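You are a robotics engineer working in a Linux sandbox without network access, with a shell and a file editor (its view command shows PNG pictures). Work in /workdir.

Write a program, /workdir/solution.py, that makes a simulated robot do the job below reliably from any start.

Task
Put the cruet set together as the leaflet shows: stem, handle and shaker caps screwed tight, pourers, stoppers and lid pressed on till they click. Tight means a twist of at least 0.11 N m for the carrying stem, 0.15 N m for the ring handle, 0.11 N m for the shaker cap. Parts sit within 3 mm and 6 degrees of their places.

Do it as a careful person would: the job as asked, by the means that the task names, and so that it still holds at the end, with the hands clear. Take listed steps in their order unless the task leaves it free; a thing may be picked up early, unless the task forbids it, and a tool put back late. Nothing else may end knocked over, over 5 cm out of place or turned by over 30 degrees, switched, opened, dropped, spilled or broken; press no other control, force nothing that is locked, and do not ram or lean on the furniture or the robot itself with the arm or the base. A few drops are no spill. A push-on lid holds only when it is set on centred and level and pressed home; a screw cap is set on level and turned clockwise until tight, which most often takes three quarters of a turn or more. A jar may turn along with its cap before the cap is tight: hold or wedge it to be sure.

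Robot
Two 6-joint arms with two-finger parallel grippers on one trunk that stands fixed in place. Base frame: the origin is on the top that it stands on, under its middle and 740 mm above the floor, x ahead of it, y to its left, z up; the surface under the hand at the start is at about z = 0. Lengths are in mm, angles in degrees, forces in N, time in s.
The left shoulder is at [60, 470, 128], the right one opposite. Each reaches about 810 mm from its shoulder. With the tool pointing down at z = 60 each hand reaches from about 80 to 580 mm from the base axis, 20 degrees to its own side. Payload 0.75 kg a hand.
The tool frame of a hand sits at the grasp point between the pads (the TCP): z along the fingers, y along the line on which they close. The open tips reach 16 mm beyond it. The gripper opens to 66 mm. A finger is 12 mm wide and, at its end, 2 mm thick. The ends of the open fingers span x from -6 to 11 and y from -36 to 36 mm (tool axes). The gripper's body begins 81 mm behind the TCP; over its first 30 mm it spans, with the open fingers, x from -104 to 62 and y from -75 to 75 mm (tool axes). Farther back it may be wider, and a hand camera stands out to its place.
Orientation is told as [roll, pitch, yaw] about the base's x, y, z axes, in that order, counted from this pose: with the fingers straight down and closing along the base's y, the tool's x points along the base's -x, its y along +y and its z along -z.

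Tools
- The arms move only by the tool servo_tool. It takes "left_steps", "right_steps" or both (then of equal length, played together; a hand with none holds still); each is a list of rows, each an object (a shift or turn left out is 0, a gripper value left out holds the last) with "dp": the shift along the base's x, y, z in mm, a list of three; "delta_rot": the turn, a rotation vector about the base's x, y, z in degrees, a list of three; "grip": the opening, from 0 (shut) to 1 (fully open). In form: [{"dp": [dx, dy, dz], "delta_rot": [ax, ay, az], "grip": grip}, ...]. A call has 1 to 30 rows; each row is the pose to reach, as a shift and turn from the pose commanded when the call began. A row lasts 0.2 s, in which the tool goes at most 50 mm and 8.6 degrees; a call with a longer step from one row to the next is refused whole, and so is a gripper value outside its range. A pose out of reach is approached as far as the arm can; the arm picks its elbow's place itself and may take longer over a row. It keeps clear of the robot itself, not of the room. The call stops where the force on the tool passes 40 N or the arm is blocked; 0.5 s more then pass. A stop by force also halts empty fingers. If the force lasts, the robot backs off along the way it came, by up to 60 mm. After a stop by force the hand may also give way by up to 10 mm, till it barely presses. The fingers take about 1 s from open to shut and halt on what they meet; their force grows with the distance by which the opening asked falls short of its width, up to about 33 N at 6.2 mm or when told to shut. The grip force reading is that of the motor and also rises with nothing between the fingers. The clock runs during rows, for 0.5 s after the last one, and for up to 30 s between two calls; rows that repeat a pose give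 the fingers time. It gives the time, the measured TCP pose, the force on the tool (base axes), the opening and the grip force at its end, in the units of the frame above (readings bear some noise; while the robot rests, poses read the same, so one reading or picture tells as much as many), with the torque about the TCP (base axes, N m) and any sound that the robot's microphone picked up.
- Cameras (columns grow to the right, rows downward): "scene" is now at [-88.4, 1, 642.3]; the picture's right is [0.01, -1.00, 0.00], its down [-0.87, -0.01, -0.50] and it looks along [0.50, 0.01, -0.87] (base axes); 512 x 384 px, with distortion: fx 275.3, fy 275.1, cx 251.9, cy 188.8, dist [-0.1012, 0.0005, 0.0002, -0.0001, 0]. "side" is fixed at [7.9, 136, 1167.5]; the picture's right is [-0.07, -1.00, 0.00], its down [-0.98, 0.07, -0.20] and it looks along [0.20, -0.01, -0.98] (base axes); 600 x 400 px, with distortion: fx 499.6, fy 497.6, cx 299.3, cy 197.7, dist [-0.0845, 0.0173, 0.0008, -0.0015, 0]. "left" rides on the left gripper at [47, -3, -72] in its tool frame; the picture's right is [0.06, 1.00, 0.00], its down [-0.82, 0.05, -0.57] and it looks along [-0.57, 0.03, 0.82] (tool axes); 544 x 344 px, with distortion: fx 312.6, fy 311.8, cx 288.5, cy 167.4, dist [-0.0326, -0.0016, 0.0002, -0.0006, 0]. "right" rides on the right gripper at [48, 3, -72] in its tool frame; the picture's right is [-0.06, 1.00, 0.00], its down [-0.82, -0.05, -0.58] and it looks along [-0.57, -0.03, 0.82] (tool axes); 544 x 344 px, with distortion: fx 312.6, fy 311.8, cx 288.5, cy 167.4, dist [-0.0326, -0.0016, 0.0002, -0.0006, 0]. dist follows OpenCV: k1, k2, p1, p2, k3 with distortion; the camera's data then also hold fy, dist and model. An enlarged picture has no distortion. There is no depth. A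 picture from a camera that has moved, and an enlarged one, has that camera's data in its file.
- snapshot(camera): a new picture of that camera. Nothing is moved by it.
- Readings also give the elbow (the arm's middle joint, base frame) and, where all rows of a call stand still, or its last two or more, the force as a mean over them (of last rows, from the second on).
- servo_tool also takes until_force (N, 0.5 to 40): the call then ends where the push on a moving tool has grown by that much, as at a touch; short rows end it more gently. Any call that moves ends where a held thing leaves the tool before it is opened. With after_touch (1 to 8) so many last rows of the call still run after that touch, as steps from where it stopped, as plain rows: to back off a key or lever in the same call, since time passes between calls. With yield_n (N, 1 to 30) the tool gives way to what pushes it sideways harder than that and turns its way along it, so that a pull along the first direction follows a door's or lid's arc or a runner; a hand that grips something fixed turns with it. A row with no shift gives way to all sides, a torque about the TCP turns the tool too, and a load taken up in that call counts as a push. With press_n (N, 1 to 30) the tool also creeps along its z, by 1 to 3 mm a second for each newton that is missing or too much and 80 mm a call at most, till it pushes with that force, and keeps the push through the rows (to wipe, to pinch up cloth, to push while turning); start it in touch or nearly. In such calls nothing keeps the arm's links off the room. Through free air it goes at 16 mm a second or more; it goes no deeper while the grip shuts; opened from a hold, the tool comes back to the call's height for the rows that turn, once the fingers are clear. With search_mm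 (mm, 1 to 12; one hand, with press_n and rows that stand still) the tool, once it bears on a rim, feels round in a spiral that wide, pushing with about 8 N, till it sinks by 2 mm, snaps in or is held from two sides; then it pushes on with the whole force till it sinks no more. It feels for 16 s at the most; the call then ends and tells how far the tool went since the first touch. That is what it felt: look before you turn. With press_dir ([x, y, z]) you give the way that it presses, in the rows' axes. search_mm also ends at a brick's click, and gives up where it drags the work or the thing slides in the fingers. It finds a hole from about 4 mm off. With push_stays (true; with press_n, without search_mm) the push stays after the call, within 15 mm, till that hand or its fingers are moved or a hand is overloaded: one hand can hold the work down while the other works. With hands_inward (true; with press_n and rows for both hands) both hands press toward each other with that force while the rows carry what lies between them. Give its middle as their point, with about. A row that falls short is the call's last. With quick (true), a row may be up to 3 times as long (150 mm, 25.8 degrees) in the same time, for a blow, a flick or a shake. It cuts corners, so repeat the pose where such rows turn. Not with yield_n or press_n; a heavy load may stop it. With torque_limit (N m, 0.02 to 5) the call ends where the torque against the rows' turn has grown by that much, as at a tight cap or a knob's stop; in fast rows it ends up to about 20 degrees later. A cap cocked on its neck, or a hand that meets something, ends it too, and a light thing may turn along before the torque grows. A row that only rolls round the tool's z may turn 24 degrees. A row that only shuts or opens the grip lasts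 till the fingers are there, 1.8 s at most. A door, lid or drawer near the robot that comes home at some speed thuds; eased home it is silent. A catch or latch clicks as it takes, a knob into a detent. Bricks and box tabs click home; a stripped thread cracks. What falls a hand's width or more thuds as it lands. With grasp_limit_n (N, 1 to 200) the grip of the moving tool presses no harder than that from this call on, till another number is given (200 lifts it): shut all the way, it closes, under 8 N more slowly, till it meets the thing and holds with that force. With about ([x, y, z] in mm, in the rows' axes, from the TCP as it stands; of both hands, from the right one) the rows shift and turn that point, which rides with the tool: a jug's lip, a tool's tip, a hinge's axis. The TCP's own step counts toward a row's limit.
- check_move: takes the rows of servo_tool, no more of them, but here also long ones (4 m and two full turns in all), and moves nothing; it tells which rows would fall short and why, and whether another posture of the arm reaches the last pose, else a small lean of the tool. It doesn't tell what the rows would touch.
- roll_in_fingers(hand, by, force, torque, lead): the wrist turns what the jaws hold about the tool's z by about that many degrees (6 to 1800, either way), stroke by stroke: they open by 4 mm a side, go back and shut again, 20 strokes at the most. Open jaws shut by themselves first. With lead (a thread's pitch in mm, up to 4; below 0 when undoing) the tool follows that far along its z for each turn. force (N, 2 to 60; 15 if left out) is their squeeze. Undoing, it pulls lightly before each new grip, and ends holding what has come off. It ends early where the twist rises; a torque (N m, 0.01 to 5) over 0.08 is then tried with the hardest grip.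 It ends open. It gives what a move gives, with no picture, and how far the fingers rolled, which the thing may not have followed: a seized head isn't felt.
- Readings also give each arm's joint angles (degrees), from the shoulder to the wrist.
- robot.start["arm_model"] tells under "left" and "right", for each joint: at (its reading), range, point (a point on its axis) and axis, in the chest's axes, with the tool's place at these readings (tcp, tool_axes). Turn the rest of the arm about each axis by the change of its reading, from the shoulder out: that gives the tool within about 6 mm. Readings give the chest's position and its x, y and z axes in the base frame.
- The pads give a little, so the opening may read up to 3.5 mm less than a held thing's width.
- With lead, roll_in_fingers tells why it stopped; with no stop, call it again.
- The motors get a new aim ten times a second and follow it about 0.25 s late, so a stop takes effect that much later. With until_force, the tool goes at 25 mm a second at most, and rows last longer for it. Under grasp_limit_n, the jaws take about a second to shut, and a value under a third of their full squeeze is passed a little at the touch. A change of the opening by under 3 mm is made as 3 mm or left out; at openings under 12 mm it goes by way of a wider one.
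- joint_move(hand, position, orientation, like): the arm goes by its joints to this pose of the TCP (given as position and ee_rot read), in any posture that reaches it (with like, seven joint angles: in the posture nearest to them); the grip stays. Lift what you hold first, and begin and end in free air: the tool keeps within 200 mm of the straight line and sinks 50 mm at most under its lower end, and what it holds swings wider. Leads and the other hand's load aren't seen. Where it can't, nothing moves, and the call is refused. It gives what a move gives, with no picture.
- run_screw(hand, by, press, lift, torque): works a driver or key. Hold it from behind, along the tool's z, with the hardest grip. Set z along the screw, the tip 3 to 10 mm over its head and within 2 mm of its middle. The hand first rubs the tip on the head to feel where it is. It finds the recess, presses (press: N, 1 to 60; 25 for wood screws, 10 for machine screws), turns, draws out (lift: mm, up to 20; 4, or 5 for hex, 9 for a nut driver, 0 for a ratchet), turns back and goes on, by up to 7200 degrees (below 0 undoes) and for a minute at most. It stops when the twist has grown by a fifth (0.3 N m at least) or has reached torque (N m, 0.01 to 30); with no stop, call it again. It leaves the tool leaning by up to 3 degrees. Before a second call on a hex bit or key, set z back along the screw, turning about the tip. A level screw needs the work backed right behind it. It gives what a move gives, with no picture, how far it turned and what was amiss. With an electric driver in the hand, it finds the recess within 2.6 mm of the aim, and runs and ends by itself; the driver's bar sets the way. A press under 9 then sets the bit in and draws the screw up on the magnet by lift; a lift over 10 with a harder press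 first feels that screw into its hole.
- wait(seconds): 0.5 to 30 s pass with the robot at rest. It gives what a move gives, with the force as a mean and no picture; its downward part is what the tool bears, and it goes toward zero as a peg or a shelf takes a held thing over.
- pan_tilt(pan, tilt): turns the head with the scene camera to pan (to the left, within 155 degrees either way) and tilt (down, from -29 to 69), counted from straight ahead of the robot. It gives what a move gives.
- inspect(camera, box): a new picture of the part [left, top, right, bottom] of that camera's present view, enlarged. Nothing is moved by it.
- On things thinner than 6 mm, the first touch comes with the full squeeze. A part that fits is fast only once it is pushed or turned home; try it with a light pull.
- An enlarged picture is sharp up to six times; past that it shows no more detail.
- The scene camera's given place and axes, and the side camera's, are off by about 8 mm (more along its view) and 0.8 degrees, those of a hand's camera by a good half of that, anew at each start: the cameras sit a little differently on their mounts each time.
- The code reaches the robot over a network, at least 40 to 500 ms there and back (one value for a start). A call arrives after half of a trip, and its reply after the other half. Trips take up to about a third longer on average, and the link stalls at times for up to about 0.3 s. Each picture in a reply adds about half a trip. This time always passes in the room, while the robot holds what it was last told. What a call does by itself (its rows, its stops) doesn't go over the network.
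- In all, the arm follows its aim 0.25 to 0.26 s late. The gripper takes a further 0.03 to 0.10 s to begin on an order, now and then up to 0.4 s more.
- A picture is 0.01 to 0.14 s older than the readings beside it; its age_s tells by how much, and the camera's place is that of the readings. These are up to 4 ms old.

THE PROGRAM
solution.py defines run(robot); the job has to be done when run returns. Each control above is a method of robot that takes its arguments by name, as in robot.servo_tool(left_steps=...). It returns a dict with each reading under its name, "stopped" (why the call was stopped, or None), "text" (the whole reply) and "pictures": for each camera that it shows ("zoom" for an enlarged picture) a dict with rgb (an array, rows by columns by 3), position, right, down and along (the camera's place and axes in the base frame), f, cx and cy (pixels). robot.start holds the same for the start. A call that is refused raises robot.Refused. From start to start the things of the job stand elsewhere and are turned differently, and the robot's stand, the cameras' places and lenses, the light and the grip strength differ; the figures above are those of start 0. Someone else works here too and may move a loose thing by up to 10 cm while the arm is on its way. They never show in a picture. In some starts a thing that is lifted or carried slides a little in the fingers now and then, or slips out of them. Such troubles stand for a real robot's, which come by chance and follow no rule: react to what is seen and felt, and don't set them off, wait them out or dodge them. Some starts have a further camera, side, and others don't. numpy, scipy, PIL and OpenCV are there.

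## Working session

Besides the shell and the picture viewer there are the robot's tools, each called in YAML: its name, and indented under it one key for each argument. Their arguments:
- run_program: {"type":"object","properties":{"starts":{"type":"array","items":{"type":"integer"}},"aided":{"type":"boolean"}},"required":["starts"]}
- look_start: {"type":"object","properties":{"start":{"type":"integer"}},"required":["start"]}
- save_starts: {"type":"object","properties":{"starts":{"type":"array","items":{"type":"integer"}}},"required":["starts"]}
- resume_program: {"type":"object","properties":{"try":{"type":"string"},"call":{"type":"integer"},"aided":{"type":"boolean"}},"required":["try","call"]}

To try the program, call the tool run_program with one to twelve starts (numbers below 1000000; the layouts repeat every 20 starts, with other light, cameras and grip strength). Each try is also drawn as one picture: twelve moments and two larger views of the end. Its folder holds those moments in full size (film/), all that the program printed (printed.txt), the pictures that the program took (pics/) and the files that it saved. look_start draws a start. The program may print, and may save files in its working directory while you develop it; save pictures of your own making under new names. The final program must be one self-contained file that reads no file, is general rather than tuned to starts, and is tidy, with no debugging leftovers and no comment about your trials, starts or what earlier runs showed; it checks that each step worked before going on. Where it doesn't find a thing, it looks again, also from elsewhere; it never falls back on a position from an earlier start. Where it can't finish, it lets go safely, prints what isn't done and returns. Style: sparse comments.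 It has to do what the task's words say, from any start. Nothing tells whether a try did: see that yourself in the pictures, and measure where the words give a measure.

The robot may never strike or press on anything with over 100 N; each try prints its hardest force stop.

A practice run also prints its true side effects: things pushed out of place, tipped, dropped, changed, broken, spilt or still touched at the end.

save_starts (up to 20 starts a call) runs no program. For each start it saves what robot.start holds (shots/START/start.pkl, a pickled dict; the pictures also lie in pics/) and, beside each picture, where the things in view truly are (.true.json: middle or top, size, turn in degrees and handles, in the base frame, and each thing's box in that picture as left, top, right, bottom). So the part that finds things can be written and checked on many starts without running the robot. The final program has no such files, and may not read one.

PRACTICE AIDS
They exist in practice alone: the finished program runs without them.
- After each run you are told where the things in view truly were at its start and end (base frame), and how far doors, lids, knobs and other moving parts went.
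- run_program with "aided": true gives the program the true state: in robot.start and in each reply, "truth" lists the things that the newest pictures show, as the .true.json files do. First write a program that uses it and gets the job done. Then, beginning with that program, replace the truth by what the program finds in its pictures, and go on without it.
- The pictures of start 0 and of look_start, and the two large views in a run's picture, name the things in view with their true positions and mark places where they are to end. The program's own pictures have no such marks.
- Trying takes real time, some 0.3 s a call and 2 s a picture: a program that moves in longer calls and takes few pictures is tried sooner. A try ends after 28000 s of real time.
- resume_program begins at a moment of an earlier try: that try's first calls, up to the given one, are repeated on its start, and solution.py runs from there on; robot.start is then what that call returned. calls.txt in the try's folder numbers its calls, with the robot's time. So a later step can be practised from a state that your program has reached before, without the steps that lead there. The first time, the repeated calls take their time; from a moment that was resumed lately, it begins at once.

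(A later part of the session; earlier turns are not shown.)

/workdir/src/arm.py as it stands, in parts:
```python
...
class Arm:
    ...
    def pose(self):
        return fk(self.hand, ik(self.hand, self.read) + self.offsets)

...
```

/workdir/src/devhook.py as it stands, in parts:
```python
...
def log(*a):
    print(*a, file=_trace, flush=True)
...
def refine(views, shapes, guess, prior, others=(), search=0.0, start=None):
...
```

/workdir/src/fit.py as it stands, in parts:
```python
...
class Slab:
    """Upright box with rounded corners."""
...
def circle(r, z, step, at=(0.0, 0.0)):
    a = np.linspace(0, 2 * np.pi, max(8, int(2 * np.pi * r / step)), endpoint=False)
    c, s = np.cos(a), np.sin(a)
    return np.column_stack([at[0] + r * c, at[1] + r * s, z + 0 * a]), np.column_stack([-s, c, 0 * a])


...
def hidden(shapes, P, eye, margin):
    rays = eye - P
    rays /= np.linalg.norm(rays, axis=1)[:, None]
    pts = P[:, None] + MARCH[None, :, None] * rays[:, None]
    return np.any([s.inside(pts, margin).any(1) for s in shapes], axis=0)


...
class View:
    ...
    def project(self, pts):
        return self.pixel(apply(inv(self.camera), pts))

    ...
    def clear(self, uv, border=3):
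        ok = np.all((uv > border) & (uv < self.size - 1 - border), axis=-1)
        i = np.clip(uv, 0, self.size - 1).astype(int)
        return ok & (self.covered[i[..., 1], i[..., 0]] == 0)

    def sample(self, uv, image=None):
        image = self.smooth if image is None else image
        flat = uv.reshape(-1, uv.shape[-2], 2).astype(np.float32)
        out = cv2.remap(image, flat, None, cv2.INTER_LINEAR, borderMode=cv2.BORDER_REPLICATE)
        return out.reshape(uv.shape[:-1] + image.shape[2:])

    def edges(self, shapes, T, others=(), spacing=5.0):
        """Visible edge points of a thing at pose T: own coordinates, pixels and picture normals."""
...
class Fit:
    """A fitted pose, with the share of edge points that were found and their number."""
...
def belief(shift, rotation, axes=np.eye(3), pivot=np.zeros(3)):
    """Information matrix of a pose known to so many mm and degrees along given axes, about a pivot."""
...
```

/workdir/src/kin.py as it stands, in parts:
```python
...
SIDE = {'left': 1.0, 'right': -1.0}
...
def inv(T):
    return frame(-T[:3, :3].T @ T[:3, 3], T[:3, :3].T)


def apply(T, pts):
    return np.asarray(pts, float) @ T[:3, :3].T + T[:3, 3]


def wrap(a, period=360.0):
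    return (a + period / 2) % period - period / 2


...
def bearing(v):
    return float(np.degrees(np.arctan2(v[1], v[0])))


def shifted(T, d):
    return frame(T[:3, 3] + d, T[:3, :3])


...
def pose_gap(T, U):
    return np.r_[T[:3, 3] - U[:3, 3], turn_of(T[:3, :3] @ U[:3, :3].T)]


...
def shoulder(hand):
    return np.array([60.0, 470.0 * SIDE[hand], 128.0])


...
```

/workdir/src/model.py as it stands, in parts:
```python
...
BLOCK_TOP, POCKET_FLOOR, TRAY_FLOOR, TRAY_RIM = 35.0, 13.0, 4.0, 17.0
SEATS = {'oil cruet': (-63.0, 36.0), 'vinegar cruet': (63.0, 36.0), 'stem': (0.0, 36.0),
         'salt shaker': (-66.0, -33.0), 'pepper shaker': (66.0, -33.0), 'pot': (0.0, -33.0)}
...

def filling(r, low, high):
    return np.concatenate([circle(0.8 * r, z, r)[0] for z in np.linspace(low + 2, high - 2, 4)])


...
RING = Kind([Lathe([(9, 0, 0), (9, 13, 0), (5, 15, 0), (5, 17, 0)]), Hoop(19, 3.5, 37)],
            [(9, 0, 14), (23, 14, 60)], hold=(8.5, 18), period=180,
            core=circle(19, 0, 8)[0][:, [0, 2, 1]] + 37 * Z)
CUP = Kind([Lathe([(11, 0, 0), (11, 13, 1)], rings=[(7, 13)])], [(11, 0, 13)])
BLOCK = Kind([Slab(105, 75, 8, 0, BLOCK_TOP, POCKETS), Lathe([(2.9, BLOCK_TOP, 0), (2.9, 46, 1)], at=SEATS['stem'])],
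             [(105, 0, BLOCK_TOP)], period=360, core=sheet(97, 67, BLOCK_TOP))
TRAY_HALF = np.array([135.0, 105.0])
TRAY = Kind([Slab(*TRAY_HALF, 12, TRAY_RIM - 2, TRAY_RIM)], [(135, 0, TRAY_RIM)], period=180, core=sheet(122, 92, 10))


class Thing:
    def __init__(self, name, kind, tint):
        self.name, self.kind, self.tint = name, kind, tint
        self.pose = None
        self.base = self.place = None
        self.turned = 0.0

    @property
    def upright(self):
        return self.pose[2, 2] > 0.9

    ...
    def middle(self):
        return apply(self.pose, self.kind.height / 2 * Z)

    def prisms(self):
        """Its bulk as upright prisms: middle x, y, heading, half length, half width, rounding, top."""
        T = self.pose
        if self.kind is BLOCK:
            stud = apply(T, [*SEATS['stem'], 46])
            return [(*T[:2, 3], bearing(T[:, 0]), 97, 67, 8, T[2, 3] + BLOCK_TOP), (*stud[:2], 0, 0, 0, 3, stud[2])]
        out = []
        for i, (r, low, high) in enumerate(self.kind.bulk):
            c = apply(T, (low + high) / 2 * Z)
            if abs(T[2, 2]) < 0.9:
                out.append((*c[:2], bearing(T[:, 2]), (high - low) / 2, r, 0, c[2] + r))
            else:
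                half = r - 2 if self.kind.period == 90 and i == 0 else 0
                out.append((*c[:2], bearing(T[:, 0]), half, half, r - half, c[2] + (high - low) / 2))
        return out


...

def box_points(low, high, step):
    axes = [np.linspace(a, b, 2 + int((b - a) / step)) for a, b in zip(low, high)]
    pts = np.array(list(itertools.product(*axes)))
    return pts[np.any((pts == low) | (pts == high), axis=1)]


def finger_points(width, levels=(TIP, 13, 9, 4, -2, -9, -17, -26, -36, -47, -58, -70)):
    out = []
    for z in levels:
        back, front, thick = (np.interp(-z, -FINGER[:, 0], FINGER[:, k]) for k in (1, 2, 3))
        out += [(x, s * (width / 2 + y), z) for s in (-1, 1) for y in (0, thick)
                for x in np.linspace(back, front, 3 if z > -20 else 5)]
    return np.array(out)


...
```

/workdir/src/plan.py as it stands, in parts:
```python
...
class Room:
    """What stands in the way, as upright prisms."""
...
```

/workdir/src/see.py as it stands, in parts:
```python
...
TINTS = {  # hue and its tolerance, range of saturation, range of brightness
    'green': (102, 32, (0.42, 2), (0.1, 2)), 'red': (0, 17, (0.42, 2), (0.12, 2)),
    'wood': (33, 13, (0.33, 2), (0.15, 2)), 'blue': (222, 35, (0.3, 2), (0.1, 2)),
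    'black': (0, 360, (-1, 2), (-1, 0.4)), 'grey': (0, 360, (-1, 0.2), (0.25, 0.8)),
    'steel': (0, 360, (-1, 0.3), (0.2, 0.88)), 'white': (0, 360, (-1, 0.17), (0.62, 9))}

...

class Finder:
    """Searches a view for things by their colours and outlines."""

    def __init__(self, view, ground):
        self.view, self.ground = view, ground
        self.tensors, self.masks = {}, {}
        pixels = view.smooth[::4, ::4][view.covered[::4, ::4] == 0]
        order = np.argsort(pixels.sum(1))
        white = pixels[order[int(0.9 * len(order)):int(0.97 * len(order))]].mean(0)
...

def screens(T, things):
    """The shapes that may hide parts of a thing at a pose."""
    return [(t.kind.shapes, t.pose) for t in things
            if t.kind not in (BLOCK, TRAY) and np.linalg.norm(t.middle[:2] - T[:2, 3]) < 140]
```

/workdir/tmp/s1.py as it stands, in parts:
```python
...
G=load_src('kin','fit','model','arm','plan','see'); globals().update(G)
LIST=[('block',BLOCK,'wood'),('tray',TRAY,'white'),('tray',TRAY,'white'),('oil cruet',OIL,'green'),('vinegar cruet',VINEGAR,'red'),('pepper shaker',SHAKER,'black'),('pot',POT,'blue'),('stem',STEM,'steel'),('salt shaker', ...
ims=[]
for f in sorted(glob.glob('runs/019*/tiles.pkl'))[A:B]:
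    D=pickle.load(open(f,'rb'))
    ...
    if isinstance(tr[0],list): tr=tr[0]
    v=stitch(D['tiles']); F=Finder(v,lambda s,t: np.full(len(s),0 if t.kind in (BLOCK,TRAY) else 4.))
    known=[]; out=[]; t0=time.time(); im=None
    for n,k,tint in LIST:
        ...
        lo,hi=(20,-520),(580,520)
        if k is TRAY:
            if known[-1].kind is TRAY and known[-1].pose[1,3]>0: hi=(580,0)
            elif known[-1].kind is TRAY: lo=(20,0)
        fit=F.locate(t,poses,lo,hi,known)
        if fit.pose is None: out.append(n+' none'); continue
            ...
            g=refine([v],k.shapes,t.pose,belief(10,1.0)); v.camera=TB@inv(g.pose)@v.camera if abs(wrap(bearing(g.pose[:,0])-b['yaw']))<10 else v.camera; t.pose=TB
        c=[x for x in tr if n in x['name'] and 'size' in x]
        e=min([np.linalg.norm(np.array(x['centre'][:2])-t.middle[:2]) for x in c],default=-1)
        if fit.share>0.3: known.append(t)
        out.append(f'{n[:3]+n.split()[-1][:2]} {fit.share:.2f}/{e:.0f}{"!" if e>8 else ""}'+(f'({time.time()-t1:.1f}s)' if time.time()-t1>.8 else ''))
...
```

View /workdir/tmp/a.png

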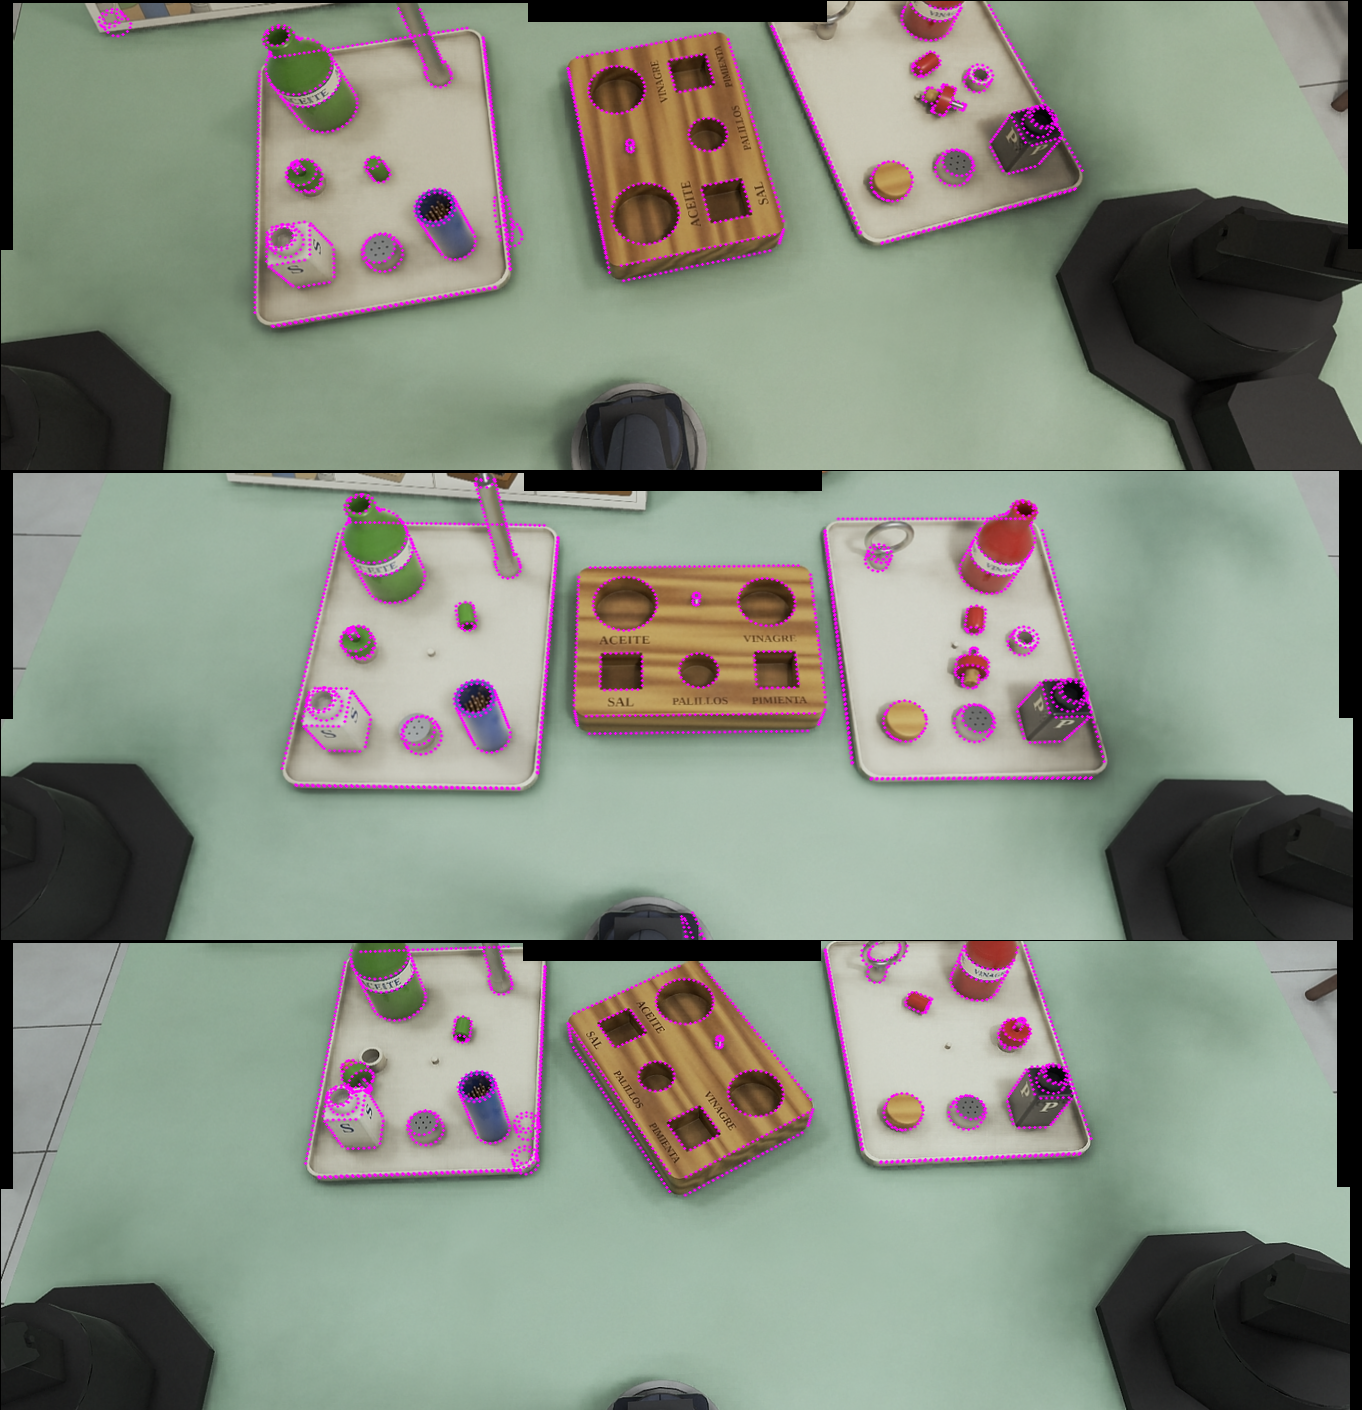

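```bash
cd /workdir; python3 - <<'E'
s=open('src/see.py').read()
a=s.index('class Finder:')
s=s[:a]+'''def screens(T, things):
    """The shapes that may hide parts of a thing at a pose."""
    return [(t.kind.shapes, t.pose) for t in things
            if t.kind not in (BLOCK, TRAY) and np.linalg.norm(t.middle[:2] - T[:2, 3]) < 140]


def ground(spots, things):
    """The height of the level under each spot."""
    z = np.zeros(len(spots))
    for t in things:
        if t.kind in (TRAY, BLOCK):
            half, level = (TRAY_HALF, TRAY_FLOOR) if t.kind is TRAY else (BLOCK_HALF, BLOCK_TOP)
            z[np.all(np.abs((spots[:, :2] - t.pose[:2, 3]) @ t.pose[:2, :2]) < half, axis=1)] = level
    return z


class Finder:
    """Searches a view for things by their colours and outlines, among the things known so far."""

    def __init__(self, view):
        self.view, self.known = view, []
        self.tensors, self.masks = {}, {}
        self.open = 1 - view.covered.astype(np.float32)
        pixels = view.smooth[::4, ::4][view.covered[::4, ::4] == 0]
        order = np.argsort(pixels.sum(1))
        white = pixels[order[int(0.9 * len(order)):int(0.97 * len(order))]].mean(0)
        self.hsv = cv2.cvtColor(view.smooth / np.maximum(white, 0.8 * white.max()), cv2.COLOR_RGB2HSV)

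    def accept(self, thing):
        """Takes a thing as known, so that its colours and edges are not claimed again."""
        self.known.append(thing)
        kind = thing.kind
        if kind is TRAY:
            pieces = [box_points(*np.sort([a * np.r_[TRAY_HALF + 1, 0], b * np.r_[TRAY_HALF - 7, 0] + TRAY_RIM * Z], 0), 999)
                      for a, b in (((1, 1, 0), (1, -1, 0)), ((-1, 1, 0), (-1, -1, 0)),
                                   ((1, 1, 0), (-1, 1, 0)), ((1, -1, 0), (-1, -1, 0)))]
        elif kind is BLOCK:
            pieces = [kind.points]
        else:
            pieces = [np.r_[circle(r, low, 3)[0], circle(r, high, 3)[0]] for r, low, high in kind.bulk if kind is not RING]
        for points in pieces:
            uv = np.clip(self.view.project(apply(thing.pose, points)), -9000, 9000)
            cv2.fillConvexPoly(self.open, cv2.convexHull(uv.astype(np.int32)), 0.5 if kind is BLOCK else 0)

    def mask(self, tint):
        if tint not in self.masks:
            hue, tolerance, *ranges = TINTS[tint]
            inside = [(tolerance - np.abs(wrap(self.hsv[..., 0] - hue))) / 10]
            for k, (low, high) in enumerate(ranges, 1):
                inside += [(self.hsv[..., k] - low) / 0.1, (high - self.hsv[..., k]) / 0.1]
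            self.masks[tint] = np.clip(np.min(inside, axis=0) + 0.5, 0, 1).astype(np.float32)
        return self.masks[tint]

    def tensor(self, blur):
        """How strongly each pixel lies on an edge, by direction."""
        blur = 1.5 ** round(np.log(max(blur, 1.0)) / np.log(1.5))
        if blur not in self.tensors:
            smooth = cv2.GaussianBlur(self.view.smooth, (0, 0), 0.5 * blur)
            gx, gy = (cv2.Sobel(smooth, cv2.CV_32F, *d) / 8 * blur ** 0.5 for d in ((1, 0), (0, 1)))
            tensor = np.dstack([(gx * gx).sum(2), 2 * (gx * gy).sum(2), (gy * gy).sum(2)])
            tensor = cv2.GaussianBlur(tensor * (self.view.covered == 0)[..., None], (0, 0), 0.7 * blur)
            self.tensors[blur] = tensor / (tensor[..., :1] + tensor[..., 2:] + 14)
        return self.tensors[blur] * self.open[..., None]

    def spots(self, thing, low, high, step):
        """The places between two corners where a thing could rest."""
        spots = np.stack(np.meshgrid(*(np.arange(a, b, step) for a, b in zip(low, high))), -1).reshape(-1, 2)
        spots = np.column_stack([spots, ground(spots, self.known)])
        room = Room(FIXTURES + [p for t in self.known if t.kind is not CUP for p in t.prisms()[t.kind is TRAY:]
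                                if t.kind is not BLOCK])
        gaps = np.concatenate([room.gaps(part) for part in np.array_split(spots, 1 + len(spots) // 2000)])
        keep = gaps > min(0.6 * thing.kind.radius, 9)
        if thing.kind in (BLOCK, TRAY) or thing.tint == 'wood':
            keep &= spots[:, 2] < (1 if thing.kind in (BLOCK, TRAY) else BLOCK_TOP)
        return spots[keep]

    def candidates(self, thing, poses, low, high):
        """The poses, best first, at which a thing's outline and colour roughly suit the picture."""
        view, kind = self.view, thing.kind
        step = float(np.clip(kind.radius / 12, 2.5, 9))
        distance = np.linalg.norm(np.r_[(low + high) / 2, 0] - view.camera[:3, 3])
        size = step * view.f / distance
        tensor, mask = self.tensor(0.5 * size), self.mask(thing.tint) * self.open
        spots = self.spots(thing, low, high, step)
        uv = view.project(spots + poses[0][2, 3] * Z + kind.core[:, 2].mean() * poses[0][2, 2] * Z).astype(int)
        spots, uv = spots[view.clear(uv)], uv[view.clear(uv)]
        spots = spots[cv2.blur(mask, (int(10 * size),) * 2)[uv[:, 1], uv[:, 0]] > 0.08]
        cells = np.floor((spots[:, :2] - low) / (0.2 * distance + 6 * step)) @ [1, 1000]
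        found = []
        for cell, T in itertools.product(np.unique(cells), poses):
            places = spots[cells == cell]
            colour = view.sample(view.project(places[:, None] + apply(T, kind.core)), mask).mean(1)
            places, colour = places[colour > 0.3], colour[colour > 0.3]
            P = []
            if len(places):
                P, _, normal = view.edges(kind.shapes, shifted(T, places[np.argmax(colour)]), spacing=1.5 * size)
            if len(P) < 8:
                continue
            every = len(P) // 60 + 1
            P, (nx, ny) = P[::every], normal[::every].T
            t = view.sample(view.project(places[:, None] + apply(T, P)), tensor)
            across = np.maximum((t * np.column_stack([nx * nx, nx * ny, ny * ny])).sum(2), 0)
            score = (across ** 2 / (t[..., 0] + t[..., 2] + 1e-3)).mean(1) + 0.3 * colour
            for _ in range(2):
                k = np.argmax(score)
                found.append((score[k], shifted(T, places[k])))
                score = np.where(np.linalg.norm(places - places[k], axis=1) < 3 * step, -1, score)
        return [T for score, T in sorted(found, key=lambda f: -f[0]) if score > 0]

    def judge(self, thing, T, search=0.0):
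        """Fits a thing from a rough pose; the fit's share then counts the colour too."""
        view, kind, others = self.view, thing.kind, screens(T, self.known)
        slack = max(4.0, kind.radius / 8)
        prior = belief([slack, slack, 0.7], [0.3, 0.3, 8], pivot=T[:3, 2] * kind.height / 2)
        fit = refine([view], kind.shapes, T, prior, others, search)
        core = apply(fit.pose, kind.core)
        uv = view.project(core)
        seen = view.clear(uv)
        for shapes, U in others:
            seen &= ~hidden(shapes, apply(inv(U), core), apply(inv(U), view.camera[:3, 3]), 0)
        colour = (view.sample(uv, self.mask(thing.tint)) * seen).sum() / max(seen.sum(), 0.5 * len(seen))
        fit.share *= min(1.0, colour + 0.35)
        return fit

    def locate(self, thing, poses, low, high, tries=8):
        """The best fit of a thing between two corners."""
        best, tried = Fit(None, 0.0, 0), []
        for T in self.candidates(thing, poses, np.array(low), np.array(high)):
            if len(tried) < tries and not any(np.abs(pose_gap(T, U) / [8, 8, 8, 25, 25, 25]).max() < 1 for U in tried):
                tried.append(T)
                best = max(best, self.judge(thing, T), key=lambda f: f.share)
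        return best
'''
s=s.replace("'white': (0, 360, (-1, 0.17), (0.62, 9))}","'white': (0, 360, (-1, 0.17), (0.62, 9)),\n    'pale': (0, 360, (-1, 0.3), (0.2, 9))}")
open('src/see.py','w').write(s)
s=open('src/model.py').read()
s=s.replace("TRAY_HALF = np.array([135.0, 105.0])\n","")
s=s.replace("SEATS = {'oil cruet'","BLOCK_HALF, TRAY_HALF = np.array([105.0, 75.0]), np.array([135.0, 105.0])\nSEATS = {'oil cruet'")
s=s.replace("Slab(105, 75, 8,","Slab(*BLOCK_HALF, 8,")
s=s.replace("""        out = []
        for i, (r, low, high) in enumerate(self.kind.bulk):""","""        if self.kind is TRAY:
            out = [(*T[:2, 3], bearing(T[:, 0]), *TRAY_HALF, 0, TRAY_FLOOR - 7)]
            for s, across in itertools.product((-1, 1), np.eye(2)):
                edge = apply(T, np.r_[s * (TRAY_HALF - 2) * across, 0])
                out.append((*edge[:2], bearing(T[:, 0]), *TRAY_HALF * (1 - across), 2, TRAY_RIM))
            return out
        out = []
        for i, (r, low, high) in enumerate(self.kind.bulk):""")
s=s.replace("""

class Thing:""","""BLOCK.points = box_points([*-BLOCK_HALF, 0], [*BLOCK_HALF, BLOCK_TOP], 40)
FIXTURES = [(0, 0, 0, 0, 0, 58, 30), (-20, 0, 0, 20, 0, 32, 700),
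            *((*shoulder(hand)[:2], 0, 0, 0, r, top) for hand in SIDE for r, top in ((115, 25), (75, 180)))]


class Thing:""")
a=s.index('def box_points');b=s.index('def finger_points')
bp=s[a:b]; s=s[:a]+s[b:]
s=s.replace("def filling(",bp+"def filling(")
open('src/model.py','w').write(s)
s=open('tmp/s1.py').read()
s=s.replace("Finder(v,lambda s,t: np.full(len(s),0 if t.kind in (BLOCK,TRAY) else 4.))","Finder(v)").replace("known=[]; ","known=F.known; ").replace("F.locate(t,poses,lo,hi,known)","F.locate(t,poses,lo,hi)").replace("known.append(t)","F.accept(t)").replace("CUP,'white'","CUP,'pale'")
a=s.index("        if k is TRAY:");b=s.index("        fit=F.locate")
s=s[:a]+s[b:]
s=s.replace("if n in x['name'] and","if n!='tray' and n in x['name'] and")
open('tmp/s1.py','w').write(s)
E
(echo "A,B=0,12"; cat tmp/s1.py) | python3 -
```

```text
019_start120 6.2s blobl 0.87/0 tratr 0.89/-1 tratr 0.88/-1 oilcr 0.58/3 vincr 0.25/19! pepsh 0.57/2 potpo 0.68/2 stest 0.85/2 salsh 0.68/3(1.1s) lidli 0.80/2 capca 0.77/2 capca 0.59/2 rinri 0.46/266!(0.9s) oilpo 0.71/3 vinpo 0.82/2 oilst 0.87/1 vinst 0.85/2 cupcu 0.74/-1 cupcu 0.43/-1
019_start121 6.5s blobl 0.84/0 tratr 0.87/-1 tratr 0.57/-1 oilcr 0.51/2 vincr 0.75/2 pepsh 0.53/1 potpo 0.64/1 stest 0.77/2 salsh 0.63/2(1.2s) lidli 0.79/1 capca 0.78/1 capca 0.58/1 rinri 0.41/310!(0.9s) oilpo 0.73/2 vinpo 0.78/1 oilst 0.80/3 vinst 0.85/1 cupcu 0.70/-1 cupcu 0.52/-1
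019_start122 7.1s blobl 0.71/0 tratr 0.91/-1(0.9s) tratr 0.81/-1 oil cruet none vincr 0.76/2 pepsh 0.60/2 potpo 0.73/1 stest 0.22/143! salsh 0.75/2(1.5s) lidli 0.78/1 capca 0.78/2 capca 0.64/2 rinri 0.43/518!(1.0s) oilpo 0.81/2 vinpo 0.81/3 oilst 0.81/4 vinst 0.85/2 cupcu 0.67/-1 cupcu 0.61/-1
019_start124 6.9s blobl 0.75/0 tratr 0.90/-1(0.9s) tratr 0.86/-1 oilcr 0.56/1 vincr 0.79/0 pepsh 0.62/1 potpo 0.69/0 stest 0.89/1 salsh 0.73/0(1.3s) lidli 0.68/1 capca 0.80/0 capca 0.73/0 rinri 0.41/294!(0.9s) oilpo 0.73/0 vinpo 0.83/1 oilst 0.88/1 vinst 0.84/0 cupcu 0.70/-1 cupcu 0.56/-1
019_start125 6.0s blobl 0.88/0 tratr 0.89/-1 tratr 0.86/-1 oilcr 0.54/0 vincr 0.82/0 pepsh 0.58/1 potpo 0.58/0 stest 0.83/1 salsh 0.67/1(1.2s) lidli 0.77/1 capca 0.76/1 capca 0.47/0 rinri 0.57/332! oilpo 0.79/1 vinpo 0.83/1 oilst 0.81/1 vinst 0.89/1 cupcu 0.51/-1 cupcu 0.50/-1
019_start126 7.3s blobl 0.72/0 tratr 0.88/-1(0.8s) tratr 0.68/-1 oilcr 0.55/1 vincr 0.77/0 pepsh 0.66/0 potpo 0.69/1 stest 0.82/1 salsh 0.69/2(1.4s) lidli 0.70/1 capca 0.73/1 capca 0.53/1 rinri 0.47/349!(1.0s) oilpo 0.78/2 vinpo 0.89/1 oilst 0.90/1 vinst 0.88/1 cupcu 0.65/-1 cupcu 0.48/-1
019_start127 7.4s blobl 0.58/0 tratr 0.82/-1(0.9s) tratr 0.69/-1 oilcr 0.55/2 vincr 0.79/3 pepsh 0.64/3 potpo 0.62/2 stest 0.83/1 salsh 0.36/80!(1.4s) lidli 0.83/2 capca 0.81/2 capca 0.46/333! rinri 0.51/336!(1.0s) oilpo 0.79/2 vinpo 0.71/4 oilst 0.75/2 vinst 0.76/1 cupcu 0.76/-1 cupcu 0.69/-1
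019_start128 7.5s blobl 0.85/0(0.8s) tratr 0.89/-1(0.9s) tratr 0.87/-1 oilcr 0.54/1 vincr 0.80/1 pepsh 0.61/0 potpo 0.55/1 stest 0.80/1 salsh 0.66/2(1.5s) lidli 0.84/0 capca 0.72/0 capca 0.51/2 rinri 0.49/332!(0.8s) oilpo 0.79/2 vinpo 0.86/1 oilst 0.75/1 vinst 0.91/1 cupcu 0.70/-1 cupcu 0.69/-1
019_start129 7.1s blobl 0.88/0 tratr 0.88/-1(0.8s) tratr 0.84/-1 oilcr 0.57/1 vincr 0.79/2 pepsh 0.59/2 potpo 0.54/0 stest 0.84/1 salsh 0.73/1(1.5s) lidli 0.81/1 capca 0.73/2 capca 0.57/1 rinri 0.56/332!(0.8s) oilpo 0.78/1 vinpo 0.83/2 oilst 0.82/0 vinst 0.82/1 cupcu 0.69/-1 cupcu 0.56/-1
019_start130 5.8s blobl 0.41/0 tratr 0.83/-1 tratr 0.76/-1 oilcr 0.50/3 vincr 0.78/6 pepsh 0.57/7 potpo 0.45/1 stest 0.81/3 salsh 0.71/2(1.0s) lidli 0.88/5 capca 0.60/5 capca 0.54/2 rinri 0.83/4 oilpo 0.79/3 vinpo 0.82/6 oilst 0.89/2 vinst 0.81/6 cupcu 0.69/-1 cupcu 0.50/-1
019_start131 5.6s blobl 0.57/0 tratr 0.91/-1 tratr 0.89/-1 oilcr 0.57/3 vincr 0.76/3 pepsh 0.63/4 potpo 0.63/2 stest 0.88/2 salsh 0.65/3(1.0s) lidli 0.84/2 capca 0.68/3 capca 0.67/2 rinri 0.45/196! oilpo 0.73/4 vinpo 0.75/2 oilst 0.92/2 vinst 0.87/2 cupcu 0.68/-1 cupcu 0.53/-1
019_start132 5.7s blobl 0.79/0 tratr 0.88/-1 tratr 0.81/-1 oilcr 0.51/2 vincr 0.77/2 pepsh 0.56/2 potpo 0.59/1 stest 0.85/2 salsh 0.38/599!(1.0s) lidli 0.70/1 capca 0.72/1 capca 0.62/2 rinri 0.46/322!(0.8s) oilpo 0.82/2 vinpo 0.33/64! oilst 0.89/2 vinegar stopper none cupcu 0.70/-1 cupcu 0.51/-1src:21: RuntimeWarning: invalid value encountered in divide
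```

```bash
cd /workdir; sed -i "s/for f in sorted(glob.glob('runs\/019\*\/tiles.pkl'))\[A:B\]:/for f in [g for g in sorted(glob.glob('runs\/019*\/tiles.pkl')) if int(g[14:17]) in A]:/" tmp/s1.py; (echo "A=(127,130,132)"; cat tmp/s1.py) | python3 - >/dev/null
```

```text
src:21: RuntimeWarning: invalid value encountered in divide
```

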